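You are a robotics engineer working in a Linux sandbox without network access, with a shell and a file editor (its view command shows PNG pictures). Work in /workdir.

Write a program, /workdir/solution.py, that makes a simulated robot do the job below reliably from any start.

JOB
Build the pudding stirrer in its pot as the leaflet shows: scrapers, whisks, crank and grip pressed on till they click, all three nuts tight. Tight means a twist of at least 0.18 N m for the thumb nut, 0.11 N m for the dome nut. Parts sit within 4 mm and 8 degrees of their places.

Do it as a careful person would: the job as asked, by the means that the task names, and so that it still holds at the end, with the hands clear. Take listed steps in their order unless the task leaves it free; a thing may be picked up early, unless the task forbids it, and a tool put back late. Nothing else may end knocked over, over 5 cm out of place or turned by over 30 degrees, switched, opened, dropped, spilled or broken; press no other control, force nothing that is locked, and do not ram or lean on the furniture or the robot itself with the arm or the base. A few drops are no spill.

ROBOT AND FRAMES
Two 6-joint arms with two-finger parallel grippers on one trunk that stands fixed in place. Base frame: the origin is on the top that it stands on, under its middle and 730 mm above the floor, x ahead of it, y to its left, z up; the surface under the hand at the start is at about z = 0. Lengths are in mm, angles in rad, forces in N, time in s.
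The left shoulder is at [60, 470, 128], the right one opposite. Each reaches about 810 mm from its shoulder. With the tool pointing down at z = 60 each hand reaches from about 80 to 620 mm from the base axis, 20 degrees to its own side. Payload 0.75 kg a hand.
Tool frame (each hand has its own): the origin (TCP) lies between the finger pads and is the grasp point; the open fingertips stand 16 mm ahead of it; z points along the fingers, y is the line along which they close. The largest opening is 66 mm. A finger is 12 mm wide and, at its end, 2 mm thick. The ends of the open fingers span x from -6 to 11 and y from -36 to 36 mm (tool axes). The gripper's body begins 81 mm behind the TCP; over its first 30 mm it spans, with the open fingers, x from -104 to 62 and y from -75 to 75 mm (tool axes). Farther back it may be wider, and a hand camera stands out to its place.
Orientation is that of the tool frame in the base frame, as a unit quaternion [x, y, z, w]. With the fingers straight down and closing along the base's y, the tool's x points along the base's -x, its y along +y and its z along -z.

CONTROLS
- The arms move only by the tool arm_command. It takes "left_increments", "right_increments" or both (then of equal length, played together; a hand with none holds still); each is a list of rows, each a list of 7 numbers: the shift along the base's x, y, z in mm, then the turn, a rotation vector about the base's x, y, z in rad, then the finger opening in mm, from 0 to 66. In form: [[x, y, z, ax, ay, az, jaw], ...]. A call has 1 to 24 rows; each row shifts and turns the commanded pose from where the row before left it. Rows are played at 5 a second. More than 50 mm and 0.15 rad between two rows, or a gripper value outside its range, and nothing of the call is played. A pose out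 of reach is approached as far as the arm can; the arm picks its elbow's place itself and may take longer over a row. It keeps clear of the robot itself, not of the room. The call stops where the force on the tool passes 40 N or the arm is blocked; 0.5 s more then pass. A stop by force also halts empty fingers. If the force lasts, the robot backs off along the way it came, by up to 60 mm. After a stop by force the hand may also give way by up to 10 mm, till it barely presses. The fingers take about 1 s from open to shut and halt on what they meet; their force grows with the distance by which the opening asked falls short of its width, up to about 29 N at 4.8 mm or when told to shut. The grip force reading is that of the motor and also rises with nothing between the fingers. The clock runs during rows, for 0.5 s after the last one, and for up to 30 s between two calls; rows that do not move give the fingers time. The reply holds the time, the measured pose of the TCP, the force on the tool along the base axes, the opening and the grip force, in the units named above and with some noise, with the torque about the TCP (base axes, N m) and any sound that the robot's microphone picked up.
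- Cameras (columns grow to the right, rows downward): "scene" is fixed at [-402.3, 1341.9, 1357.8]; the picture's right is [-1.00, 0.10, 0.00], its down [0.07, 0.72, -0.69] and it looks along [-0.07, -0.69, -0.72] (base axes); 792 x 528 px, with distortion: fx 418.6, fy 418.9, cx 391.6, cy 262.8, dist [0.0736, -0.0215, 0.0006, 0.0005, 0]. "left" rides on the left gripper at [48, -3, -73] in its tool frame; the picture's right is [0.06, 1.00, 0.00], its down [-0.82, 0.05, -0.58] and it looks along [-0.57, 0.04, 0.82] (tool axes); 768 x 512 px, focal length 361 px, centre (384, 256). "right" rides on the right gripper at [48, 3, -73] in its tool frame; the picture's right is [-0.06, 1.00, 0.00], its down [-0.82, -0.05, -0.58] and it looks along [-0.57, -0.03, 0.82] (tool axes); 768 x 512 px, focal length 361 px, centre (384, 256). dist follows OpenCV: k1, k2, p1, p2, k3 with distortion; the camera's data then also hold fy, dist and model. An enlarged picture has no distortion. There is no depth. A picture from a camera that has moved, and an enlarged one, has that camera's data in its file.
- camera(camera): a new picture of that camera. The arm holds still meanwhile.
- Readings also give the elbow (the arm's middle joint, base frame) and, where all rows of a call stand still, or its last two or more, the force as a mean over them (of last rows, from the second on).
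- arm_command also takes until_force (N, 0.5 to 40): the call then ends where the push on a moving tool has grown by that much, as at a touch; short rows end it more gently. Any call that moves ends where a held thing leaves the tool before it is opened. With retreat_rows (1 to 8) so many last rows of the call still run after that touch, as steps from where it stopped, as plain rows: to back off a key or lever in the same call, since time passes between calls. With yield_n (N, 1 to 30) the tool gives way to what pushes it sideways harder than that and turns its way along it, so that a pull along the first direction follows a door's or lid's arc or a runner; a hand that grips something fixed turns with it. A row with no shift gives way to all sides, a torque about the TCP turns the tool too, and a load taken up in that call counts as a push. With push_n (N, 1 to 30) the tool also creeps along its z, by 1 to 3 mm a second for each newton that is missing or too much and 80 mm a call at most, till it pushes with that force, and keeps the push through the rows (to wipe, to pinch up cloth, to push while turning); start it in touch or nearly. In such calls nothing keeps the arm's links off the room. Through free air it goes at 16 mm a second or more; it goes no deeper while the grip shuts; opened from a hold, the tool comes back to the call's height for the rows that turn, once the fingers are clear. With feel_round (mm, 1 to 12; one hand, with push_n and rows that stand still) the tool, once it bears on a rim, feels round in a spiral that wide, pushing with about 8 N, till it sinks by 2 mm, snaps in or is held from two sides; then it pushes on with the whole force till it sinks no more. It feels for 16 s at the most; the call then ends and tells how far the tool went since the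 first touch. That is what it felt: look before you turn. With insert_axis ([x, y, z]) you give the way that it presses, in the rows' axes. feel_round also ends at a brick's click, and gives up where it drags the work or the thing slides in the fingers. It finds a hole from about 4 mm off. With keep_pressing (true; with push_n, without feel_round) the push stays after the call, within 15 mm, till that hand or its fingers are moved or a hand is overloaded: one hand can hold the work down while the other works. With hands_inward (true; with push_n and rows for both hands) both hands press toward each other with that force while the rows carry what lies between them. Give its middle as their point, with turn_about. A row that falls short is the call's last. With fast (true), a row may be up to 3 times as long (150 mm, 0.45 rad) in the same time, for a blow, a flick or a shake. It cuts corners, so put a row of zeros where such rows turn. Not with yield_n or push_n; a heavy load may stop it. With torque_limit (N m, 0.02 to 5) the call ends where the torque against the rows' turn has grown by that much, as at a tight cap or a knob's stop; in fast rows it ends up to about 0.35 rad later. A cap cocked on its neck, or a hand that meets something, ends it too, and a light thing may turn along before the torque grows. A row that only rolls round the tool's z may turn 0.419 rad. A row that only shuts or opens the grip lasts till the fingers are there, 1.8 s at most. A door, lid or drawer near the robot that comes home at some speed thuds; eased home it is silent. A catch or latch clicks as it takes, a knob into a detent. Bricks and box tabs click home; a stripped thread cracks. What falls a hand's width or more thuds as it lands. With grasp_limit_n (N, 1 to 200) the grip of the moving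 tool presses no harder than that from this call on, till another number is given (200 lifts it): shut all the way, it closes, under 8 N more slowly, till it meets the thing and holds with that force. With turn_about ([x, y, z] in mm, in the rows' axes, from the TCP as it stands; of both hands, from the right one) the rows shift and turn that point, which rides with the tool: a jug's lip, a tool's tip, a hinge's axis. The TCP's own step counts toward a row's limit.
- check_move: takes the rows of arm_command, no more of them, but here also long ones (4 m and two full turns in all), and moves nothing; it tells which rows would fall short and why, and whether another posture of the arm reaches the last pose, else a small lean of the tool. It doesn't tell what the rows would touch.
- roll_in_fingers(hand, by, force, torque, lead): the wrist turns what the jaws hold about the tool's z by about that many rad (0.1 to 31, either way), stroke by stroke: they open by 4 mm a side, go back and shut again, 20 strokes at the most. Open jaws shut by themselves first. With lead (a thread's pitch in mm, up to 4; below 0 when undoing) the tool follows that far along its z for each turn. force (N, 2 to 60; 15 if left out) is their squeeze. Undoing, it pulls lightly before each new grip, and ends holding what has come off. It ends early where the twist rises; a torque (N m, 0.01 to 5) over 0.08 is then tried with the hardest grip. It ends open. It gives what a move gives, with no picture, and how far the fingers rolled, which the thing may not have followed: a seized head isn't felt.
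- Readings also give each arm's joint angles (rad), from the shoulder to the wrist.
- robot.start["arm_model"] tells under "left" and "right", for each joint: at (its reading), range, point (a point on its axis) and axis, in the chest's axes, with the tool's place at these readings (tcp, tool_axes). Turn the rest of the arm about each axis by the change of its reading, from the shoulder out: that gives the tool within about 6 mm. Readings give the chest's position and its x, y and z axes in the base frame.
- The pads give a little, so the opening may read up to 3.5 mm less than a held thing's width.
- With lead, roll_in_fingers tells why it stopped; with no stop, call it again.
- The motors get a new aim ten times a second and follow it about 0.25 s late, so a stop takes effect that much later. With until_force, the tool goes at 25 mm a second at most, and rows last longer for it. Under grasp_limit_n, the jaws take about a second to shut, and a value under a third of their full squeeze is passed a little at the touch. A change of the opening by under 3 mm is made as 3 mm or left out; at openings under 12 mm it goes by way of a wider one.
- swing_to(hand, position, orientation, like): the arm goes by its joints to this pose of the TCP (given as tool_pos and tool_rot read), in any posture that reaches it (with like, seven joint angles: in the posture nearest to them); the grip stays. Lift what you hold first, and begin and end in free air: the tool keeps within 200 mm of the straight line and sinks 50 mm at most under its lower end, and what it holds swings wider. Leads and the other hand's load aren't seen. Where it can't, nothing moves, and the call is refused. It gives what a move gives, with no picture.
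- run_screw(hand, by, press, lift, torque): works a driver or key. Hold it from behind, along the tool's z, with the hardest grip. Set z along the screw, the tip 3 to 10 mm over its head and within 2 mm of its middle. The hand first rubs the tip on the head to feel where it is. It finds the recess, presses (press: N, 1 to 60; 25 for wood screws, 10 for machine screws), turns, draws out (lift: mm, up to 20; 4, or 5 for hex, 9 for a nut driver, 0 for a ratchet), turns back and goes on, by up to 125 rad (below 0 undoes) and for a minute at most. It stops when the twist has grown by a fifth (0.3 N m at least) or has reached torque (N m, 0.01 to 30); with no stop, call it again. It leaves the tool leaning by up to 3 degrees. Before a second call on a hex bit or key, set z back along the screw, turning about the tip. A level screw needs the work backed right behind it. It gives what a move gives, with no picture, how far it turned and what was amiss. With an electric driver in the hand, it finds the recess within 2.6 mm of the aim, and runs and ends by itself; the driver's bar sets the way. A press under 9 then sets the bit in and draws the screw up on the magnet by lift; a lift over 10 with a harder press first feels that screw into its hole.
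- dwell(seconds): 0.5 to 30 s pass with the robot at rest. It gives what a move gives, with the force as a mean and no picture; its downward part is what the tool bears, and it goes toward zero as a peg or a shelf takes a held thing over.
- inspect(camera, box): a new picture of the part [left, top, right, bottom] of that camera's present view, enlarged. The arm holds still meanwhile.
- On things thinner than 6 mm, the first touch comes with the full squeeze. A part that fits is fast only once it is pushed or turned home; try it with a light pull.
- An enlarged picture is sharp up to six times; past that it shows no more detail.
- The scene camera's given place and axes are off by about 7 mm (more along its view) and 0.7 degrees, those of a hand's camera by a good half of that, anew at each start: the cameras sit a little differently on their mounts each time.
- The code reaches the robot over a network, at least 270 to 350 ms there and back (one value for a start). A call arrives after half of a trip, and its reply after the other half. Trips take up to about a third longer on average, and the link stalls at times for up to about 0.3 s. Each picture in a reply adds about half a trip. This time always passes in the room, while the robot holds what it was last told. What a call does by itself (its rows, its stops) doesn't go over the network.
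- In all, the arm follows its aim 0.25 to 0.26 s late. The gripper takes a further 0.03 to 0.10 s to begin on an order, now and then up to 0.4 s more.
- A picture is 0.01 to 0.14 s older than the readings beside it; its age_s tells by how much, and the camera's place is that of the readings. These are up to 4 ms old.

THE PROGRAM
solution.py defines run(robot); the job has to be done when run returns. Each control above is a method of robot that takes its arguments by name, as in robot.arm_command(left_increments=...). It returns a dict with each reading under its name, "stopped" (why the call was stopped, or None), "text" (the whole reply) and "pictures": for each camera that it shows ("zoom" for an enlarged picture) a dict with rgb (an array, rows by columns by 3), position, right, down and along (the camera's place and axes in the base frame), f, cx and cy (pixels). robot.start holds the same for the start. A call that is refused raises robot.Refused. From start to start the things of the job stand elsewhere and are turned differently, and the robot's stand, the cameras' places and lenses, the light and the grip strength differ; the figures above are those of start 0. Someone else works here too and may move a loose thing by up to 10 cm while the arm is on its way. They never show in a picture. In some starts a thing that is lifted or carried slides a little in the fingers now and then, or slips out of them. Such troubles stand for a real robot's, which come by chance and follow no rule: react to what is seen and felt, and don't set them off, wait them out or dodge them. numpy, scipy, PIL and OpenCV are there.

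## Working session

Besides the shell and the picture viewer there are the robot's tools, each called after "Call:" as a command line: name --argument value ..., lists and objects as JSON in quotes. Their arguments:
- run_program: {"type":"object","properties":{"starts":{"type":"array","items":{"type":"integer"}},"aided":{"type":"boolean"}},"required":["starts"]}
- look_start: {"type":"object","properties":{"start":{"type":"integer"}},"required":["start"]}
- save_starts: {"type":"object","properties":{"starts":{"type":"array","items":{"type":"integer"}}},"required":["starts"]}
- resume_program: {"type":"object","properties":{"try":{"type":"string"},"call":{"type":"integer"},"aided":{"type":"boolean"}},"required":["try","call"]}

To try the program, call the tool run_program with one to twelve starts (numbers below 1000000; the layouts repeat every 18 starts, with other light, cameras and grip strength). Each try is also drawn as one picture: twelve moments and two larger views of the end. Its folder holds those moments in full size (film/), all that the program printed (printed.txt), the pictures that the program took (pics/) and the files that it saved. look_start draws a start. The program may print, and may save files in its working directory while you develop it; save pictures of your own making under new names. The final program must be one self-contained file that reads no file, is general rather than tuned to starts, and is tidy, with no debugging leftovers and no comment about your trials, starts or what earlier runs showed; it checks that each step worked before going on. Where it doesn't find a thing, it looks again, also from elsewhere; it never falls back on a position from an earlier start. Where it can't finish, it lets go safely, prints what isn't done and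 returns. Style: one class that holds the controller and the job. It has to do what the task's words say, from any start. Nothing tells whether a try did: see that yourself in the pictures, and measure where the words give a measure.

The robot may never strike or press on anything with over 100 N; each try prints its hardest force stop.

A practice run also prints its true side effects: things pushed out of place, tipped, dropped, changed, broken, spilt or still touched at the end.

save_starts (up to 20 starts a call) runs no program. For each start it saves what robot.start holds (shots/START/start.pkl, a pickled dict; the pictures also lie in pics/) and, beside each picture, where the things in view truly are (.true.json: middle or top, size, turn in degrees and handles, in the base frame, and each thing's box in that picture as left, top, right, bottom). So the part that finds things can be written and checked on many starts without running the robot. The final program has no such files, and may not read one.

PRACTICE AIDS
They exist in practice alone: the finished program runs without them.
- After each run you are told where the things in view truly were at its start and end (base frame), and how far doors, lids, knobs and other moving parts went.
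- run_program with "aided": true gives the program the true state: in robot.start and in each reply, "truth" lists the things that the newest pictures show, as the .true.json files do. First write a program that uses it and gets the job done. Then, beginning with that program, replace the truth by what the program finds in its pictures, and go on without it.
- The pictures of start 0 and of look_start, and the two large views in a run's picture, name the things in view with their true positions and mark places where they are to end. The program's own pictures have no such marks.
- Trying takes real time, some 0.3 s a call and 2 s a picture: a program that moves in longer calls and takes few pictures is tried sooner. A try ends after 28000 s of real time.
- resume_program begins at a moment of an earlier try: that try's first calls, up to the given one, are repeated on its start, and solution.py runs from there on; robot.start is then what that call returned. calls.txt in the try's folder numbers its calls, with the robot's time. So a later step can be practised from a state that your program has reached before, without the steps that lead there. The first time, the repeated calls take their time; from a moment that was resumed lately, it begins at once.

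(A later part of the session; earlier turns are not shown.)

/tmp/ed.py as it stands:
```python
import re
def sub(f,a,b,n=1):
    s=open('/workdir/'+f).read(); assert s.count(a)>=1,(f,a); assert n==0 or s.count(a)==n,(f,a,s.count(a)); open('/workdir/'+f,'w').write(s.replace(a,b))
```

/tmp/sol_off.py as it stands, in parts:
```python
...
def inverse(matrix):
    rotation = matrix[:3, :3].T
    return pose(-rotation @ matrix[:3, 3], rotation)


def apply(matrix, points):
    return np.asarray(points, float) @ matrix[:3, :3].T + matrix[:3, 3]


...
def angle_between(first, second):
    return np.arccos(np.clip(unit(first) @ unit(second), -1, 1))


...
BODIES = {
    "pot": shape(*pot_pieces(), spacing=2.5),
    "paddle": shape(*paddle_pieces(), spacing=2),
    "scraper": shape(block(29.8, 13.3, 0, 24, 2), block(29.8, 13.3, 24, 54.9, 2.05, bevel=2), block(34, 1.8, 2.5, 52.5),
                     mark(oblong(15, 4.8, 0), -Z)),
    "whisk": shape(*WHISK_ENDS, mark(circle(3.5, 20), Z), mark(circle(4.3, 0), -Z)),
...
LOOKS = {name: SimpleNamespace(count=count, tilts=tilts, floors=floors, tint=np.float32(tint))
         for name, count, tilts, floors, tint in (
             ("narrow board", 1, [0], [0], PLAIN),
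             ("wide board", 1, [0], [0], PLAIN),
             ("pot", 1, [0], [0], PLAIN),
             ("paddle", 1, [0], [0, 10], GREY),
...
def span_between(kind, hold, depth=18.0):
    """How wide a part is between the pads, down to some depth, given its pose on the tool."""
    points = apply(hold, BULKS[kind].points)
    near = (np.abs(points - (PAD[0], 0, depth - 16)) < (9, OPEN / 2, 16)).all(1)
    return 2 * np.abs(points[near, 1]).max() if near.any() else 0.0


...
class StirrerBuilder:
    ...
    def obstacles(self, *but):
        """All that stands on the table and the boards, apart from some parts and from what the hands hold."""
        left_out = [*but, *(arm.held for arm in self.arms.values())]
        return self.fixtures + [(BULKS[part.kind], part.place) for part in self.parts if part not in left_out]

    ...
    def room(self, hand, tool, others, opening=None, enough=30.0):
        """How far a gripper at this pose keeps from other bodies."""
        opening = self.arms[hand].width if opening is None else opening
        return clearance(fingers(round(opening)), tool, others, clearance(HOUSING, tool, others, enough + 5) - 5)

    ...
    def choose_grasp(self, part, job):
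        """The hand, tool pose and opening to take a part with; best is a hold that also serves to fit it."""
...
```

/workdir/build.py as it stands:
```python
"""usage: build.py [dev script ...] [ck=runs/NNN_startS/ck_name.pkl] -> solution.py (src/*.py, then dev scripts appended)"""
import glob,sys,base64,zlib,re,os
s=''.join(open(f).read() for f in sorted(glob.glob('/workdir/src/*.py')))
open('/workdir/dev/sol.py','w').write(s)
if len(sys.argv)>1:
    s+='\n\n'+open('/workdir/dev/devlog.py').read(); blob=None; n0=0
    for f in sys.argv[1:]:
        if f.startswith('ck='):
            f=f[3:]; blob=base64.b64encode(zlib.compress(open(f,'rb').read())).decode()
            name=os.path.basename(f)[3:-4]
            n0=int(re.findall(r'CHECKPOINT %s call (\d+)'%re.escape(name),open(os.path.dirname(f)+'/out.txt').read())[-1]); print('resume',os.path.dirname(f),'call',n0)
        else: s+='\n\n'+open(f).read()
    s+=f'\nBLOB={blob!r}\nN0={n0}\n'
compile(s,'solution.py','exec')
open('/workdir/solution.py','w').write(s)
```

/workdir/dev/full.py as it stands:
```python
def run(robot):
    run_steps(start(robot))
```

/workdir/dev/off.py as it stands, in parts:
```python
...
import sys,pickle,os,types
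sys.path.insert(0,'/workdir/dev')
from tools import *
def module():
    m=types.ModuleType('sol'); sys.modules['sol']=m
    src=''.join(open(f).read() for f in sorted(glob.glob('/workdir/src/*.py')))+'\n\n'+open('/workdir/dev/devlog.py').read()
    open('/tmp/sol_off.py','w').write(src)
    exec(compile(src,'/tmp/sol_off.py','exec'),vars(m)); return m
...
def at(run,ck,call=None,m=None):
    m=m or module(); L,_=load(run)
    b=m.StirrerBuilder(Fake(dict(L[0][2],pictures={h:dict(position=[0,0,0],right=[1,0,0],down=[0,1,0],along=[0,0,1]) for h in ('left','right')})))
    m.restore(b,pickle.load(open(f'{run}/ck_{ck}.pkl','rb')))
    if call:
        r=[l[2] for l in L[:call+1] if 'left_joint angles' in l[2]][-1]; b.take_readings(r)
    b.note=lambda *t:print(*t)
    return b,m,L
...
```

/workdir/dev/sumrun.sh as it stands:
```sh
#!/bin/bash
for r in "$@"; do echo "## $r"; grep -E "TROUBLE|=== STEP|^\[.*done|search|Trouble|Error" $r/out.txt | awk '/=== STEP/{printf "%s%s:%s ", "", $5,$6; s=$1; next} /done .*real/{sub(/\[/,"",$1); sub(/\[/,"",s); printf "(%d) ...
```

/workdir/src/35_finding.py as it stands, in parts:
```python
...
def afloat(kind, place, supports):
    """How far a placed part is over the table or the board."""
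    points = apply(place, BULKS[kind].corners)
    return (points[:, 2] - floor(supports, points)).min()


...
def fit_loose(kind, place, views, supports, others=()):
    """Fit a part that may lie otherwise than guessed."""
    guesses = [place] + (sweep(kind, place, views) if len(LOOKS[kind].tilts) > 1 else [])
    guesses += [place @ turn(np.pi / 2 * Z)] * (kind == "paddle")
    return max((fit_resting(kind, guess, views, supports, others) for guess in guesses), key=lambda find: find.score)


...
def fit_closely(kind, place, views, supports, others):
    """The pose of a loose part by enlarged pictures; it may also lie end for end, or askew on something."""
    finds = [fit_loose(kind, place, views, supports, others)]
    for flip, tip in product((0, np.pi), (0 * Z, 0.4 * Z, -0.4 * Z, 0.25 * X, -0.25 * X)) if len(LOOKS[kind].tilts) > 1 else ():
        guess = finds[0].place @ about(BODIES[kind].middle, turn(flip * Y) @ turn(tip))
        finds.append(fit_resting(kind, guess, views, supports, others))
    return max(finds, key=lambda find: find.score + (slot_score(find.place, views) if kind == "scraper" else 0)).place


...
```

```bash
cd /workdir && cat > /tmp/a.py <<'E'
import sys; sys.path.insert(0,'/tmp')
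from ed import sub
sub('src/35_finding.py','''    finds = [fit_loose(kind, place, views, supports, others)]
    for flip, tip in product((0, np.pi), (0 * Z, 0.4 * Z, -0.4 * Z, 0.25 * X, -0.25 * X)) if len(LOOKS[kind].tilts) > 1 else ():
''','''    finds, tilts = [fit_loose(kind, place, views, supports, others)], LOOKS[kind].tilts
    flips = [np.radians(tilt) for tilt in tilts if tilt % 180 == 0 and len(tilts) > 1]
    for flip, tip in product(flips, (0 * Z, 0.4 * Z, -0.4 * Z, 0.25 * X, -0.25 * X)):
''')
E
python3 /tmp/a.py; cat > /tmp/b.py <<'E'
import sys; sys.path.insert(0,'/workdir/dev')
from off import *
import time
m=module(); np.set_printoptions(precision=1,suppress=True)
for run in sys.argv[1:]:
    b,_,L=at(run,'s0',m=m)
    for p in b.parts:
        if p.kind in('pot',): continue
        t=time.time()
        try: h,T,o=b.choose_grasp(p,None)
        except m.Trouble as e: print(run,p.kind,e); continue
        g=m.inverse(p.place)@T; span=m.span_between(p.kind,m.inverse(g))
        sup=min(b.room(h,T,b.supports,w,enough=9) for w in (span,o)); ob=b.room(h,T,b.obstacles(p),o,enough=20)
        pad=m.apply(g,m.PAD)
        if p.kind in('scraper','whisk','grip') or sup<3 or ob<5:
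          print(run[5:],p.kind,m.apply(p.place,m.BODIES[p.kind].middle),'tilt %.0f afloat %.1f'%(np.degrees(m.angle_between(p.place[:3,2],m.Z)),m.afloat(p.kind,p.place,b.supports)),h,'pad',pad,'way %.0f'%np.degrees(m.angle_between(g[:3,2],-m.Z)),'slack %.0f sup %.1f ob %.1f'%(o-span,sup,ob),'%.1fs'%(time.time()-t),flush=True)
E
(python3 /tmp/b.py runs/039_start{2,5,6,7} > /tmp/o1.txt &  python3 /tmp/b.py runs/039_start{8,9,10,11} runs/038_start1 > /tmp/o2.txt; wait); cat /tmp/o1.txt /tmp/o2.txt
```

```text
039_start2 scraper [360.3 384.3   6.8] tilt 89 afloat -0.9 left pad [-0.   2.7 13. ] way 90 slack 20 sup 2.6 ob 20.0 0.0s
039_start2 scraper [231.   53.6  11.6] tilt 80 afloat -0.7 right pad [-0.   1.4 13. ] way 90 slack 20 sup 2.8 ob 10.7 0.0s
039_start2 thumb nut [335.3 129.4  15.5] tilt 6 afloat -2.7 left pad [ 4.5 -0.   9.9] way 0 slack 20 sup 2.5 ob 19.4 0.3s
039_start2 dome nut [ 447.2 -562.6    8.1] tilt 2 afloat -2.4 right pad [-2.2  3.9 10. ] way 0 slack 20 sup 2.5 ob 15.7 0.3s
039_start2 whisk [155.2 114.8  15.9] tilt 89 afloat -1.5 left pad [-0.  0.  9.] way 90 slack 20 sup 9.0 ob 20.0 0.1s
039_start2 whisk [334.2 209.8  40. ] tilt 0 afloat -1.1 left pad [-0.  -0.  57.5] way 0 slack 20 sup 9.0 ob 20.0 0.1s
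039_start2 grip [ 249.2 -500.    24.5] tilt 86 afloat 1.9 right pad [0.5 1.8 9. ] way 90 slack 10 sup 5.3 ob 20.0 0.2s
039_start5 scraper [250.9 213.6  18.8] tilt 85 afloat -0.4 left pad [ 0.   1.2 13. ] way 90 slack 20 sup 3.1 ob 20.0 0.0s
039_start5 scraper [233.5  94.5  16. ] tilt 89 afloat -0.8 left pad [ 0.   1.8 13. ] way 90 slack 20 sup 2.4 ob 20.0 0.0s
039_start5 thumb nut [495.6 -62.5   3.5] tilt 6 afloat -4.8 right pad [ 4.5 -0.  11.5] way 0 slack 20 sup 2.5 ob 3.2 2.0s
039_start5 whisk [270.4 375.   16.4] tilt 89 afloat -1.0 left pad [0.2 0.3 9. ] way 90 slack 20 sup 2.5 ob 20.0 0.1s
039_start5 whisk [336.3 212.5  42.3] tilt 1 afloat 1.2 left pad [-0.  -0.  57.5] way 0 slack 20 sup 9.0 ob 20.0 0.1s
039_start5 grip [ 298.8 -566.6   13. ] tilt 87 afloat 0.2 right pad [-0.  0.  9.] way 90 slack 20 sup 3.7 ob 5.8 0.1s
039_start6 scraper [233.2 123.   17.3] tilt 91 afloat -0.5 left pad [-0.   1.8 13. ] way 90 slack 20 sup 3.0 ob 20.0 0.0s
039_start6 scraper [323.2 347.2  12.2] tilt 88 afloat -0.0 left pad [ 0.  5. 13.] way 90 slack 10 sup 2.8 ob 20.0 0.1s
039_start6 dome nut [ 186.4 -311.6   15.4] tilt 16 afloat -2.8 right pad [2.1 3.7 9.4] way 11 slack 20 sup 2.5 ob 13.5 0.1s
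039_start6 whisk [264.  282.6  28.2] tilt 89 afloat 0.9 left pad [-0. -0.  9.] way 90 slack 20 sup 9.0 ob 20.0 0.1s
039_start6 whisk [334.1 207.   42.8] tilt 1 afloat 1.7 left pad [ 0.  -0.  57.5] way 0 slack 20 sup 9.0 ob 20.0 0.1s
039_start6 grip [ 270.6 -550.7   13.7] tilt 86 afloat 1.0 right pad [ 0.4  1.6 33. ] way 90 slack 20 sup 4.5 ob 9.0 0.7s
039_start7 scraper [177.6 251.1   9.1] tilt 89 afloat 1.8 left pad [-0.   1.9 13. ] way 90 slack 20 sup 5.3 ob 8.5 0.0s
039_start7 scraper [168.7 320.9   8.6] tilt 89 afloat 1.2 left pad [-0.  2. 13.] way 90 slack 20 sup 4.7 ob 20.0 0.0s
039_start7 thumb nut [210.  564.    6.6] tilt 6 afloat -1.8 left pad [ 3.2 -3.2  9.7] way 0 slack 20 sup 2.5 ob 15.6 0.6s
039_start7 whisk [265. 530.  27.] tilt 90 afloat -0.3 left pad [-0.  0.  9.] way 90 slack 20 sup 5.7 ob 10.7 0.1s
039_start7 whisk [332.5 407.2  42.3] tilt 1 afloat 1.3 left pad [-0.   0.  57.5] way 0 slack 20 sup 9.0 ob 20.0 0.1s
039_start7 grip [ 159.4 -115.6   13.8] tilt 81 afloat -0.4 right pad [-0. -0.  9.] way 90 slack 20 sup 5.5 ob 20.0 0.1s
039_start8 scraper [323.8 369.9   8.5] tilt 89 afloat 1.4 left pad [-0.   1.5 40. ] way 90 slack 10 sup 4.8 ob 20.0 0.2s
039_start8 scraper [271.6 158.8  19.3] tilt 88 afloat 1.6 left pad [-0.   1.5 13. ] way 90 slack 20 sup 5.1 ob 12.5 0.0s
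039_start8 whisk [170.9 326.7  18.4] tilt 88 afloat 1.2 left pad [0. 0. 9.] way 90 slack 10 sup 4.3 ob 20.0 0.2s
039_start8 whisk [288.7 270.1  28.7] tilt 95 afloat 1.0 left pad [-0.  0.  9.] way 90 slack 20 sup 9.0 ob 20.0 0.1s
039_start8 grip [ 242.5 -501.2   24.5] tilt 85 afloat 1.5 right pad [-0.  0.  9.] way 90 slack 20 sup 6.1 ob 20.0 0.1s
039_start9 crank [ 292.1 -288.4   29.5] tilt 1 afloat 1.7 right pad [0.9 0.  9.4] way 26 slack 10 sup 5.0 ob 0.1 0.2s
039_start9 scraper [237.7 477.5   7.1] tilt 88 afloat -1.0 left pad [-0.  1. 40.] way 90 slack 20 sup 2.5 ob 19.3 0.2s
039_start9 scraper [251.  273.3  17.7] tilt 87 afloat -1.2 left pad [ 0.   2.4 13. ] way 90 slack 10 sup 2.5 ob 13.6 0.1s
039_start9 thumb nut [333.6 229.7  15.8] tilt 4 afloat -2.1 left pad [-4.5 -0.   9.9] way 0 slack 20 sup 2.5 ob 20.0 0.2s
039_start9 thumb nut [194.8 247.2   7.1] tilt 4 afloat -0.8 left pad [ 4.5 -0.   7.8] way 0 slack 20 sup 2.7 ob 11.6 0.2s
039_start9 whisk [194.6 423.5  15.3] tilt 93 afloat -2.2 left pad [-0.   1.1  8.8] way 101 slack 20 sup 2.5 ob 15.5 0.5s
039_start9 whisk [334.4 310.   40.3] tilt 1 afloat -0.8 left pad [-0.   0.  57.5] way 0 slack 20 sup 9.0 ob 20.0 0.1s
039_start9 grip [ 247.  -244.4   23.8] tilt 86 afloat 1.1 right pad [-0. -0.  9.] way 90 slack 20 sup 6.9 ob 11.6 0.1s
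039_start10 scraper [253.1 411.   11.3] tilt 79 afloat -0.7 left pad [-0.   0.7 12.9] way 101 slack 10 sup 2.8 ob -0.1 0.3s
039_start10 scraper [164.5 180.9   7.4] tilt 90 afloat -0.1 left pad [-0.   2.6 13. ] way 90 slack 20 sup 3.4 ob 20.0 0.0s
039_start10 thumb nut [272.5 216.7  16.1] tilt 4 afloat -1.8 left pad [-3.2  3.2  9.6] way 0 slack 20 sup 2.5 ob 20.0 0.1s
039_start10 thumb nut [327.2 181.6  15.7] tilt 6 afloat -2.5 left pad [-4.3 -1.2  9.7] way 0 slack 20 sup 2.5 ob 11.5 0.3s
039_start10 whisk [196.2 406.7  16.8] tilt 91 afloat -0.7 left pad [-0.  0.  9.] way 90 slack 10 sup 3.5 ob 15.1 0.1s
039_start10 whisk [239.3 263.6  27.1] tilt 89 afloat -0.2 left pad [-0. -0.  9.] way 90 slack 20 sup 9.0 ob 15.9 0.1s
039_start10 grip [ 342.7 -527.6   12.8] tilt 86 afloat 0.1 right pad [-0.  0.  9.] way 90 slack 20 sup 5.1 ob 20.0 0.1s
039_start11 scraper [333.4 359.9  15.4] tilt 76 afloat 1.8 left pad [-0.   0.3 13. ] way 90 slack 20 sup 5.3 ob 20.0 0.0s
039_start11 scraper [182.8 329.8  12.6] tilt 100 afloat 1.0 left pad [-0.  0. 13.] way 101 slack 20 sup 8.0 ob 20.0 0.0s
039_start11 whisk [330.1 210.4  41.3] tilt 0 afloat 0.3 left pad [ 0.  -0.  57.5] way 0 slack 20 sup 9.0 ob 13.0 0.3s
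039_start11 whisk [272.5 137.8  25.9] tilt 88 afloat -1.4 left pad [-0. -0.  9.] way 90 slack 20 sup 9.0 ob 15.2 0.1s
039_start11 grip [ 215.6 -482.8   22.6] tilt 87 afloat -0.2 right pad [-0.6  2.2  9. ] way 90 slack 20 sup 3.2 ob 20.0 0.1s
038_start1 scraper [290.3 297.3  16.9] tilt 91 afloat -1.1 left pad [-0.   2.8 13. ] way 90 slack 20 sup 2.5 ob 10.0 0.0s
038_start1 scraper [260.6 475.5  17.4] tilt 89 afloat -0.9 left pad [ 0.   2.4 13. ] way 90 slack 10 sup 2.6 ob 20.0 0.1s
038_start1 whisk [338.2 408.4  43.2] tilt 1 afloat 2.0 left pad [ 0.  -0.  57.5] way 0 slack 20 sup 9.0 ob 20.0 0.1s
038_start1 whisk [333.9 561.2  16.5] tilt 93 afloat -1.1 left pad [-0.   0.1  9. ] way 90 slack 20 sup 2.5 ob 20.0 0.1s
038_start1 grip [ 635.8 -239.1   10.3] tilt 83 afloat -3.2 right pad [0.9 3.2 9. ] way 90 slack 10 sup 2.4 ob 14.5 0.4s
```

```bash
cd /workdir && python3 build.py dev/full.py
```

```text
(no output)
```

Call:
run_program --starts '[5,6,7,8,12,13,14,15]' --aided true

```text
start 5: the program ran to its end; ended at 2672 s after 1247 calls; force stops 0; side effects: none; picture: runs/042_start5/film.png
truly, at the start (base frame, mm): stirring pot middle [371.0, -86.0, 52.0], turned -90.0 degrees; stirrer paddle middle [435.0, 190.0, 71.0], turned -45.0 degrees; half lid middle [420.0, -374.0, 22.0], turned 0.0 degrees; half lid middle [477.0, -554.0, 19.0], turned -14.0 degrees; wooden bridge middle [365.0, -290.0, 24.0], turned 0.0 degrees; shaft bush middle [355.0, -471.0, 21.0], turned 11.0 degrees; pot scraper middle [245.0, 211.0, 17.0], turned 42.0 degrees; whisk cage middle [330.0, 210.0, 41.0], turned -90.0 degrees; thumb nut middle [330.0, 130.0, 17.0], turned -90.0 degrees; pot scraper middle [227.0, 92.0, 17.0], turned -44.0 degrees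; whisk cage middle [264.0, 372.0, 16.0], turned 169.0 degrees; thumb nut middle [486.0, -67.0, 7.0], turned -3.0 degrees; stirrer crank middle [295.0, -388.0, 27.0], turned -90.0 degrees; dome nut middle [329.0, -559.0, 10.0], turned -76.0 degrees; wooden grip middle [294.0, -568.0, 12.0], turned -86.0 degrees; bridge board middle [365.0, -390.0, 9.0], turned -90.0 degrees
truly, at the end (base frame, mm): stirring pot middle [195.0, -2.0, 52.0], turned -87.0 degrees; stirrer paddle middle [196.0, -3.0, 66.0], turned -89.0 degrees; half lid middle [142.0, -5.0, 86.0], turned 93.0 degrees; half lid middle [247.0, -1.0, 86.0], turned -87.0 degrees; wooden bridge middle [195.0, -3.0, 86.0], turned 93.0 degrees; shaft bush middle [195.0, -3.0, 92.0], turned 117.0 degrees; pot scraper middle [197.0, -62.0, 38.0], turned 91.0 degrees; whisk cage middle [242.0, -2.0, 41.0], turned -40.0 degrees; thumb nut middle [190.0, 101.0, 99.0], turned -114.0 degrees; pot scraper middle [195.0, 57.0, 38.0], turned -89.0 degrees; whisk cage middle [150.0, -3.0, 41.0], turned 75.0 degrees; thumb nut middle [200.0, -106.0, 99.0], turned -90.0 degrees; stirrer crank middle [196.0, -31.0, 119.0], turned -89.0 degrees; dome nut middle [196.0, -3.0, 127.0], turned -79.0 degrees; wooden grip middle [197.0, -62.0, 132.0], turned 111.0 degrees; bridge board middle [365.0, -390.0, 9.0], turned -90.0 degrees

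start 6: the program ran to its end; ended at 3142 s after 1370 calls; force stops 0; side effects: none; picture: runs/042_start6/film.png
truly, at the start (base frame, mm): stirring pot middle [389.0, -81.0, 52.0], turned -90.0 degrees; stirrer paddle middle [435.0, 190.0, 71.0], turned -45.0 degrees; half lid middle [411.0, -369.0, 22.0], turned 2.0 degrees; half lid middle [441.0, -508.0, 22.0], turned -147.0 degrees; wooden bridge middle [353.0, -286.0, 24.0], turned 2.0 degrees; shaft bush middle [320.0, -582.0, 11.0], turned 157.0 degrees; pot scraper middle [318.0, 350.0, 13.0], turned 90.0 degrees; whisk cage middle [330.0, 210.0, 41.0], turned -90.0 degrees; thumb nut middle [330.0, 130.0, 17.0], turned -90.0 degrees; pot scraper middle [230.0, 125.0, 17.0], turned -44.0 degrees; thumb nut middle [259.0, 339.0, 17.0], turned 56.0 degrees; stirrer crank middle [286.0, -387.0, 27.0], turned -88.0 degrees; dome nut middle [187.0, -309.0, 15.0], turned 140.0 degrees; wooden grip middle [275.0, -548.0, 12.0], turned -60.0 degrees; paddle board middle [365.0, 210.0, 5.0], turned -90.0 degrees; stirrer leaflet middle [637.0, -85.0, 133.0], turned -90.0 degrees
truly, at the end (base frame, mm): stirring pot middle [208.0, -5.0, 52.0], turned -85.0 degrees; stirrer paddle middle [209.0, -4.0, 66.0], turned -87.0 degrees; half lid middle [156.0, -12.0, 86.0], turned 96.0 degrees; half lid middle [261.0, 1.0, 86.0], turned -85.0 degrees; wooden bridge middle [207.0, -5.0, 86.0], turned 95.0 degrees; shaft bush middle [208.0, -4.0, 92.0], turned -59.0 degrees; pot scraper middle [212.0, -63.0, 38.0], turned 93.0 degrees; whisk cage middle [163.0, -6.0, 41.0], turned -39.0 degrees; thumb nut middle [217.0, -109.0, 99.0], turned 60.0 degrees; pot scraper middle [205.0,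 56.0, 38.0], turned -88.0 degrees; whisk cage middle [254.0, -1.0, 41.0], turned 28.0 degrees; thumb nut middle [200.0, 99.0, 99.0], turned 62.0 degrees; stirrer crank middle [210.0, -32.0, 119.0], turned -87.0 degrees; dome nut middle [209.0, -4.0, 127.0], turned -50.0 degrees; wooden grip middle [212.0, -62.0, 132.0], turned -81.0 degrees; bridge board middle [356.0, -386.0, 9.0], turned -88.0 degrees

start 7: the program ran to its end; ended at 1880 s after 822 calls; force stops 3, the hardest at 60 N; side effects: none; picture: runs/042_start7/film.png
truly, at the start (base frame, mm): stirring pot middle [381.0, 106.0, 52.0], turned -88.0 degrees; stirrer paddle middle [435.0, 390.0, 71.0], turned -45.0 degrees; half lid middle [420.0, -174.0, 22.0], turned 0.0 degrees; half lid middle [420.0, -272.0, 22.0], turned 0.0 degrees; wooden bridge middle [365.0, -90.0, 24.0], turned 0.0 degrees; shaft bush middle [224.0, -322.0, 21.0], turned 170.0 degrees; pot scraper middle [167.0, 322.0, 7.0], turned -6.0 degrees; whisk cage middle [330.0, 410.0, 41.0], turned -90.0 degrees; thumb nut middle [330.0, 330.0, 17.0], turned -90.0 degrees; pot scraper middle [177.0, 253.0, 7.0], turned 102.0 degrees; whisk cage middle [261.0, 532.0, 27.0], turned -163.0 degrees; thumb nut middle [206.0, 565.0, 7.0], turned 172.0 degrees; stirrer crank middle [295.0, -188.0, 27.0], turned -90.0 degrees; dome nut middle [377.0, -371.0, 10.0], turned 58.0 degrees; wooden grip middle [161.0, -113.0, 12.0], turned -122.0 degrees; bridge board middle [365.0, -190.0, 9.0], turned -90.0 degrees
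truly, at the end (base frame, mm): stirring pot middle [188.0, 34.0, 52.0], turned -87.0 degrees; stirrer paddle middle [189.0, 35.0, 66.0], turned -88.0 degrees; half lid middle [420.0, -174.0, 22.0], turned 0.0 degrees; half lid middle [420.0, -272.0, 22.0], turned 0.0 degrees; wooden bridge middle [189.0, 34.0, 86.0], turned 93.0 degrees; shaft bush middle [189.0, 35.0, 92.0], turned -159.0 degrees; pot scraper middle [187.0, 95.0, 38.0], turned 93.0 degrees; whisk cage middle [235.0, 37.0, 41.0], turned -81.0 degrees; thumb nut middle [36.0, 341.0, 14.0], turned 111.0 degrees; pot scraper middle [192.0, -25.0, 38.0], turned 93.0 degrees; whisk cage middle [143.0, 33.0, 41.0], turned 46.0 degrees; thumb nut middle [206.0, 565.0, 7.0], turned 172.0 degrees; stirrer crank middle [295.0, -188.0, 27.0], turned -90.0 degrees; dome nut middle [377.0, -371.0, 10.0], turned 58.0 degrees; wooden grip middle [172.0, -199.0, 12.0], turned -95.0 degrees; paddle board middle [365.0, 410.0, 5.0], turned -90.0 degrees

start 8: the program ran to its end; ended at 3591 s after 1633 calls; force stops 0; side effects: none; picture: runs/042_start8/film.png
truly, at the start (base frame, mm): stirring pot middle [395.0, -81.0, 52.0], turned -85.0 degrees; stirrer paddle middle [435.0, 190.0, 71.0], turned -45.0 degrees; half lid middle [420.0, -374.0, 22.0], turned 0.0 degrees; half lid middle [515.0, -477.0, 22.0], turned 16.0 degrees; wooden bridge middle [365.0, -290.0, 24.0], turned 0.0 degrees; shaft bush middle [327.0, -583.0, 11.0], turned -72.0 degrees; pot scraper middle [324.0, 369.0, 7.0], turned 109.0 degrees; whisk cage middle [281.0, 269.0, 27.0], turned -60.0 degrees; thumb nut middle [330.0, 130.0, 17.0], turned -90.0 degrees; pot scraper middle [271.0, 158.0, 17.0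], turned -24.0 degrees; whisk cage middle [173.0, 327.0, 17.0], turned -150.0 degrees; thumb nut middle [194.0, 97.0, 7.0], turned -167.0 degrees; stirrer crank middle [295.0, -388.0, 27.0], turned -90.0 degrees; dome nut middle [183.0, -503.0, 10.0], turned 148.0 degrees; wooden grip middle [240.0, -501.0, 22.0], turned -112.0 degrees; bridge board middle [365.0, -390.0, 9.0], turned -90.0 degrees
truly, at the end (base frame, mm): stirring pot middle [200.0, -10.0, 52.0], turned -81.0 degrees; stirrer paddle middle [202.0, -10.0, 66.0], turned -81.0 degrees; half lid middle [150.0, -20.0, 86.0], turned 99.0 degrees; half lid middle [252.0, -1.0, 86.0], turned -80.0 degrees; wooden bridge middle [201.0, -10.0, 86.0], turned 99.0 degrees; shaft bush middle [202.0, -9.0, 92.0], turned 53.0 degrees; pot scraper middle [193.0, 50.0, 38.0], turned -84.0 degrees; whisk cage middle [248.0, -3.0, 41.0], turned -27.0 degrees; thumb nut middle [184.0, 93.0, 99.0], turned -113.0 degrees; pot scraper middle [211.0, -69.0, 38.0], turned 98.0 degrees; whisk cage middle [157.0, -17.0, 41.0], turned 52.0 degrees; thumb nut middle [216.0, -112.0, 99.0], turned -134.0 degrees; stirrer crank middle [206.0, -37.0, 119.0], turned -82.0 degrees; dome nut middle [202.0, -10.0, 127.0], turned 157.0 degrees; wooden grip middle [211.0, -68.0, 132.0], turned -34.0 degrees; bridge board middle [365.0, -390.0, 9.0], turned -90.0 degrees

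start 12: the program ran to its end; ended at 2485 s after 998 calls; force stops 0; side effects: none; picture: runs/042_start12/film.png
truly, at the start (base frame, mm): stirring pot middle [376.0, 5.0, 52.0], turned -91.0 degrees; stirrer paddle middle [426.0, 291.0, 71.0], turned -45.0 degrees; half lid middle [420.0, -274.0, 22.0], turned 0.0 degrees; half lid middle [499.0, -424.0, 22.0], turned 89.0 degrees; wooden bridge middle [365.0, -190.0, 24.0], turned 0.0 degrees; shaft bush middle [188.0, -203.0, 11.0], turned -34.0 degrees; pot scraper middle [485.0, 126.0, 7.0], turned 103.0 degrees; whisk cage middle [320.0, 310.0, 41.0], turned -90.0 degrees; thumb nut middle [321.0, 230.0, 17.0], turned -90.0 degrees; pot scraper middle [148.0, 160.0, 7.0], turned 118.0 degrees; whisk cage middle [292.0, 541.0, 17.0], turned -84.0 degrees; thumb nut middle [192.0, 197.0, 13.0], turned -116.0 degrees; stirrer crank middle [295.0, -288.0, 27.0], turned -90.0 degrees; dome nut middle [404.0, -474.0, 10.0], turned -133.0 degrees; wooden grip middle [236.0, -420.0, 23.0], turned -1.0 degrees; bridge board middle [365.0, -290.0, 9.0], turned -90.0 degrees
truly, at the end (base frame, mm): stirring pot middle [222.0, -13.0, 52.0], turned -94.0 degrees; stirrer paddle middle [220.0, -14.0, 66.0], turned -95.0 degrees; half lid middle [420.0, -274.0, 22.0], turned 0.0 degrees; half lid middle [499.0, -424.0, 22.0], turned 89.0 degrees; wooden bridge middle [365.0, -190.0, 24.0], turned 0.0 degrees; shaft bush middle [188.0, -203.0, 11.0], turned -34.0 degrees; pot scraper middle [215.0, -74.0, 38.0], turned 86.0 degrees; whisk cage middle [320.0, 310.0, 41.0], turned -90.0 degrees; thumb nut middle [321.0, 230.0, 17.0], turned -90.0 degrees; pot scraper middle [122.0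, 66.0, 15.0], turned 74.0 degrees; whisk cage middle [292.0, 541.0, 17.0], turned -84.0 degrees; thumb nut middle [192.0, 197.0, 13.0], turned -116.0 degrees; stirrer crank middle [295.0, -288.0, 27.0], turned -90.0 degrees; dome nut middle [404.0, -474.0, 10.0], turned -133.0 degrees; wooden grip middle [236.0, -420.0, 23.0], turned -1.0 degrees; paddle board middle [355.0, 311.0, 5.0], turned -90.0 degrees

start 13: the program ran to its end; ended at 3191 s after 1361 calls; force stops 0; side effects: none; picture: runs/042_start13/film.png
truly, at the start (base frame, mm): stirring pot middle [405.0, 112.0, 52.0], turned -89.0 degrees; stirrer paddle middle [435.0, 390.0, 71.0], turned -45.0 degrees; half lid middle [420.0, -174.0, 22.0], turned 0.0 degrees; half lid middle [424.0, -314.0, 22.0], turned -101.0 degrees; wooden bridge middle [365.0, -90.0, 24.0], turned 0.0 degrees; shaft bush middle [189.0, -112.0, 11.0], turned 84.0 degrees; pot scraper middle [243.0, 357.0, 17.0], turned -104.0 degrees; whisk cage middle [330.0, 410.0, 41.0], turned -90.0 degrees; thumb nut middle [330.0, 330.0, 17.0], turned -90.0 degrees; pot scraper middle [228.0, 300.0, 17.0], turned -114.0 degrees; whisk cage middle [272.0, 534.0, 27.0], turned 132.0 degrees; thumb nut middle [152.0, 289.0, 7.0], turned -172.0 degrees; stirrer crank middle [295.0, -188.0, 27.0], turned -90.0 degrees; dome nut middle [223.0, -298.0, 20.0], turned 80.0 degrees; wooden grip middle [347.0, -269.0, 22.0], turned 51.0 degrees; paddle board middle [365.0, 410.0, 5.0], turned -90.0 degrees
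truly, at the end (base frame, mm): stirring pot middle [163.0, 42.0, 52.0], turned -91.0 degrees; stirrer paddle middle [165.0, 43.0, 66.0], turned -94.0 degrees; half lid middle [111.0, 45.0, 86.0], turned 88.0 degrees; half lid middle [216.0, 42.0, 86.0], turned -91.0 degrees; wooden bridge middle [163.0, 44.0, 86.0], turned 89.0 degrees; shaft bush middle [164.0, 44.0, 92.0], turned 38.0 degrees; pot scraper middle [161.0, -16.0, 38.0], turned -93.0 degrees; whisk cage middle [211.0, 41.0, 41.0], turned -94.0 degrees; thumb nut middle [165.0, 146.0, 99.0], turned -168.0 degrees; thumb nut middle [162.0, -62.0, 99.0], turned -25.0 degrees; stirrer crank middle [163.0, 16.0, 119.0], turned -93.0 degrees; dome nut middle [165.0, 43.0, 127.0], turned 80.0 degrees; wooden grip middle [161.0, -15.0, 132.0], turned -37.0 degrees; paddle board middle [365.0, 410.0, 5.0], turned -90.0 degrees; bridge board middle [365.0, -190.0, 9.0], turned -90.0 degrees

start 14: the program ran to its end; ended at 633 s after 250 calls; force stops 0; side effects: none; picture: runs/042_start14/film.png
truly, at the start (base frame, mm): stirring pot middle [365.0, 115.0, 52.0], turned -90.0 degrees; stirrer paddle middle [427.0, 387.0, 71.0], turned -46.0 degrees; half lid middle [409.0, -190.0, 22.0], turned -177.0 degrees; half lid middle [263.0, -383.0, 19.0], turned 93.0 degrees; wooden bridge middle [357.0, -106.0, 24.0], turned 2.0 degrees; shaft bush middle [380.0, -358.0, 11.0], turned -79.0 degrees; pot scraper middle [149.0, 334.0, 7.0], turned -92.0 degrees; whisk cage middle [323.0, 408.0, 41.0], turned -91.0 degrees; thumb nut middle [322.0, 328.0, 17.0], turned -91.0 degrees; pot scraper middle [157.0, 287.0, 7.0], turned 21.0 degrees; whisk cage middle [256.0, 427.0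, 27.0], turned -12.0 degrees; thumb nut middle [217.0, 341.0, 17.0], turned 113.0 degrees; stirrer crank middle [290.0, -207.0, 27.0], turned -88.0 degrees; dome nut middle [331.0, -362.0, 10.0], turned 74.0 degrees; wooden grip middle [145.0, -96.0, 12.0], turned -149.0 degrees; bridge board middle [360.0, -206.0, 9.0], turned -88.0 degrees
truly, at the end (base frame, mm): stirring pot middle [154.0, 12.0, 52.0], turned -92.0 degrees; stirrer paddle middle [427.0, 387.0, 71.0], turned -46.0 degrees; half lid middle [409.0, -190.0, 22.0], turned -177.0 degrees; half lid middle [263.0, -383.0, 19.0], turned 93.0 degrees; wooden bridge middle [357.0, -106.0, 24.0], turned 2.0 degrees; shaft bush middle [380.0, -358.0, 11.0], turned -79.0 degrees; pot scraper middle [149.0, 334.0, 7.0], turned -92.0 degrees; whisk cage middle [323.0, 408.0, 41.0], turned -91.0 degrees; pot scraper middle [157.0, 287.0, 7.0], turned 21.0 degrees; whisk cage middle [256.0, 427.0, 27.0], turned -12.0 degrees; thumb nut middle [217.0, 341.0, 17.0], turned 113.0 degrees; stirrer crank middle [290.0, -207.0, 27.0], turned -88.0 degrees; dome nut middle [331.0, -362.0, 10.0], turned 74.0 degrees; wooden grip middle [168.0, -226.0, 12.0], turned 84.0 degrees; paddle board middle [358.0, 407.0, 5.0], turned -91.0 degrees; bridge board middle [360.0, -206.0, 9.0], turned -88.0 degrees

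start 15: the program ran to its end; ended at 4216 s after 1839 calls; force stops 0; side effects: none; picture: runs/042_start15/film.png
truly, at the start (base frame, mm): stirring pot middle [365.0, 115.0, 52.0], turned -90.0 degrees; stirrer paddle middle [435.0, 390.0, 71.0], turned -45.0 degrees; half lid middle [411.0, -175.0, 22.0], turned 4.0 degrees; half lid middle [481.0, -262.0, 22.0], turned 12.0 degrees; wooden bridge middle [350.0, -94.0, 24.0], turned 4.0 degrees; shaft bush middle [232.0, -304.0, 21.0], turned -113.0 degrees; pot scraper middle [262.0, 582.0, 7.0], turned -13.0 degrees; whisk cage middle [330.0, 410.0, 41.0], turned -90.0 degrees; thumb nut middle [295.0, 320.0, 17.0], turned 17.0 degrees; pot scraper middle [242.0, 411.0, 17.0], turned 178.0 degrees; whisk cage middle [312.0, 567.0, 17.0], turned -14.0 degrees; thumb nut middle [268.0, 504.0, 17.0], turned -163.0 degrees; stirrer crank middle [287.0, -197.0, 27.0], turned -86.0 degrees; dome nut middle [484.0, -3.0, 10.0], turned -37.0 degrees; wooden grip middle [390.0, -358.0, 12.0], turned -45.0 degrees; paddle board middle [365.0, 410.0, 5.0], turned -90.0 degrees
truly, at the end (base frame, mm): stirring pot middle [185.0, 18.0, 52.0], turned -92.0 degrees; stirrer paddle middle [185.0, 17.0, 66.0], turned -95.0 degrees; half lid middle [133.0, 18.0, 86.0], turned 88.0 degrees; half lid middle [237.0, 18.0, 86.0], turned -91.0 degrees; wooden bridge middle [184.0, 18.0, 86.0], turned 88.0 degrees; shaft bush middle [185.0, 17.0, 92.0], turned 133.0 degrees; thumb nut middle [189.0, 121.0, 99.0], turned -73.0 degrees; thumb nut middle [180.0, -86.0, 99.0], turned 146.0 degrees; stirrer crank middle [183.0, -11.0, 119.0], turned -94.0 degrees; dome nut middle [185.0, 17.0,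 127.0], turned -71.0 degrees; wooden grip middle [181.0, -42.0, 132.0], turned 4.0 degrees; paddle board middle [365.0, 410.0, 5.0], turned -90.0 degrees; bridge board middle [357.0, -195.0, 9.0], turned -86.0 degrees
```

```bash
cd /workdir; dev/sumrun.sh runs/042_start{5,6,8,13,15,7,12,14}
```

```text
## runs/042_start5
0:pot (47) 1:paddle (58) 2:scraper (52) 3:scraper (55) 4:whisk (52) 5:whisk (46) 6:bridge (39) 7:bush (46) 8:thumb (158) 9:thumb (157) 10:lid (56) 11:lid (44) 12:crank (69) 13:dome (171) 14:grip (58) 15:crank's (39) 
## runs/042_start6

   [133 330s]   search whisk -> None  
0:pot (46) 1:paddle (52) 2:scraper 
   [243 595s] TROUBLE stopped in row 21 (right hand): the arm was blocked; the commanded pose is now the measured one ['put_on', 'locate', 'measure', 'look_at', 'travel', 'play', 'order']
(60) 3:scraper (60) 4:whisk (54) 5:whisk (45) 6:bridge (42) 7:bush (55) 8:thumb (171) 9:thumb 
   [749 1714s] TROUBLE the thumb nut has slipped out of the fingers ['put_on', 'fetch', 'pick', 'play', 'order']

   [781 1794s]   search thumb nut -> None  
(204) 10:lid (49) 11:lid (37) 12:crank (72) 13:dome (150) 14:grip (68) 15:crank's (60) 
## runs/042_start8
0:pot (47) 1:paddle 
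   [205 483s] TROUBLE the paddle has slipped out of the fingers ['put_on', 'stand_in_pot', 'hover', 'arrive', 'travel', 'play', 'order']

   [234 551s]   search paddle -> None  

   [326 757s]   search paddle -> None  
(144) 2:scraper (57) 3:scraper (58) 4:whisk 
   [468 1046s]   search whisk -> None  
(75) 5:whisk 
   [708 1575s] TROUBLE the paddle is nowhere to be seen ['put_on', 'locate', 'search']
(246) 6:bridge (41) 7:bush (54) 8:thumb (163) 9:thumb (182) 10:lid (57) 11:lid (36) 12:crank (64) 13:dome (168) 14:grip (65) 15:crank's (39) 
## runs/042_start13
0:pot (47) 1:paddle (44) 2:scraper (59) 3:scraper (81) 4:whisk 
   [360 836s] TROUBLE the fingers have not got hold of the whisk ['put_on', 'fetch', 'hand_over', 'take_hold']

   [379 885s] TROUBLE the fingers have not got hold of the whisk ['put_on', 'fetch', 'hand_over', 'take_hold']

   [418 986s]   search whisk -> None  
(130) 5:whisk (41) 6:bridge (47) 7:bush (56) 8:thumb (145) 9:thumb (167) 10:lid (58) 11:lid (53) 12:crank (73) 13:dome (162) 14:grip (56) 15:crank's (40) 
## runs/042_start15
0:pot (25) 1:paddle (41) 2:scraper (54) 3:scraper (80) 4:whisk (56) 5:whisk (44) 6:bridge (41) 7:bush (51) 8:thumb (150) 9:thumb (170) 10:lid (64) 11:lid (42) 12:crank (61) 13:dome (175) 14:grip 
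   [1325 3016s] TROUBLE the crank is nowhere to be seen ['put_on', 'locate', 'search']

   [1507 3444s] TROUBLE the crank is nowhere to be seen ['put_on', 'locate', 'search']

   [1697 3895s] TROUBLE the crank is nowhere to be seen ['put_on', 'locate', 'search']

   [1743 4004s] TROUBLE the crank has been moved ['put_on', 'clip_on', 'hover', 'arrive']
(646) 15:crank's (42) 
## runs/042_start7
0:pot (47) 1:paddle 
   [164 388s]   search paddle -> None  
(56) 2:scraper (54) 3:scraper (59) 4:whisk (57) 5:whisk (41) 6:bridge (44) 7:bush (62) 8:thumb 
   [543 1208s]   search pot -> None  

   [566 1262s] TROUBLE the pot has been moved ['put_on', 'thread_on', 'slide_on', 'hover', 'arrive']

   [598 1339s]   search pot -> None  

   [650 1449s]   search thumb nut -> None  

   [679 1514s]   search pot -> None  

   [679 1514s] TROUBLE the thumb nut does not sit right ['put_on']

   [753 1692s]   search pot -> None  

   [763 1719s] TROUBLE stopped in row 4 (left hand): the force on the tool passed its limit at 56 N (the readings are from after the stop); the commanded pose is now the measured one ['put_on', 'fetch', 'pick', 'close_in', 'move', 'p

   [777 1758s] TROUBLE stopped in row 18 (left hand): the force on the tool passed its limit at 60 N (the readings are from after the stop); the commanded pose is now the measured one ['put_on', 'fetch', 'pick', 'arrive', 'travel', '

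   [818 1860s]   search thumb nut -> None  

   [820 1875s] TROUBLE stopped in row 23 (right hand): the force on the tool passed its limit at 56 N (the readings are from after the stop); the commanded pose is now the measured one ['put_on', 'fetch', 'pick', 'arrive', 'travel', 
step();:b.step=k+1; 
       raise Trouble("it went wrong too often")

   <run_path>.Trouble: it went wrong too often

## runs/042_start12
0:pot (27) 1:paddle 
   [140 341s] TROUBLE the paddle has slipped out of the fingers ['put_on', 'stand_in_pot', 'hover', 'arrive', 'travel', 'play', 'order']

   [171 417s]   search paddle -> None  
(95) 2:scraper 
   [215 508s] TROUBLE stopped in row 20 (right hand): the arm was blocked; the commanded pose is now the measured one ['put_on', 'locate', 'measure', 'look_at', 'travel', 'play', 'order']
(64) 3:scraper 
   [300 697s] TROUBLE the scraper has slipped out of the fingers ['put_on', 'fetch', 'hand_over', 'travel', 'play', 'order']

   [518 1250s] TROUBLE the scraper is nowhere to be seen ['put_on', 'fetch', 'pick', 'locate', 'search']

   [726 1785s] TROUBLE the scraper is nowhere to be seen ['put_on', 'fetch', 'pick', 'locate', 'search']

   [928 2296s] TROUBLE the scraper is nowhere to be seen ['put_on', 'fetch', 'pick', 'locate', 'search']

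   [986 2451s]   search scraper -> None  13s

   [996 2479s] TROUBLE the scraper has been moved ['put_on', 'fetch', 'pick', 'arrive']
step();:b.step=k+1; 
       raise Trouble("it went wrong too often")

   <run_path>.Trouble: it went wrong too often

## runs/042_start14

   [158 395s]   search whisk -> None  17s
0:pot 
   [216 542s] TROUBLE no hand can draw the pot ['draw_pot']

   [224 564s] TROUBLE no hand can draw the pot ['draw_pot']

   [232 585s] TROUBLE no hand can draw the pot ['draw_pot']

   [240 607s] TROUBLE no hand can draw the pot ['draw_pot']

   [248 628s] TROUBLE no hand can draw the pot ['draw_pot']
step();:b.step=k+1; 
       raise Trouble("it went wrong too often")

   <run_path>.Trouble: it went wrong too often
```

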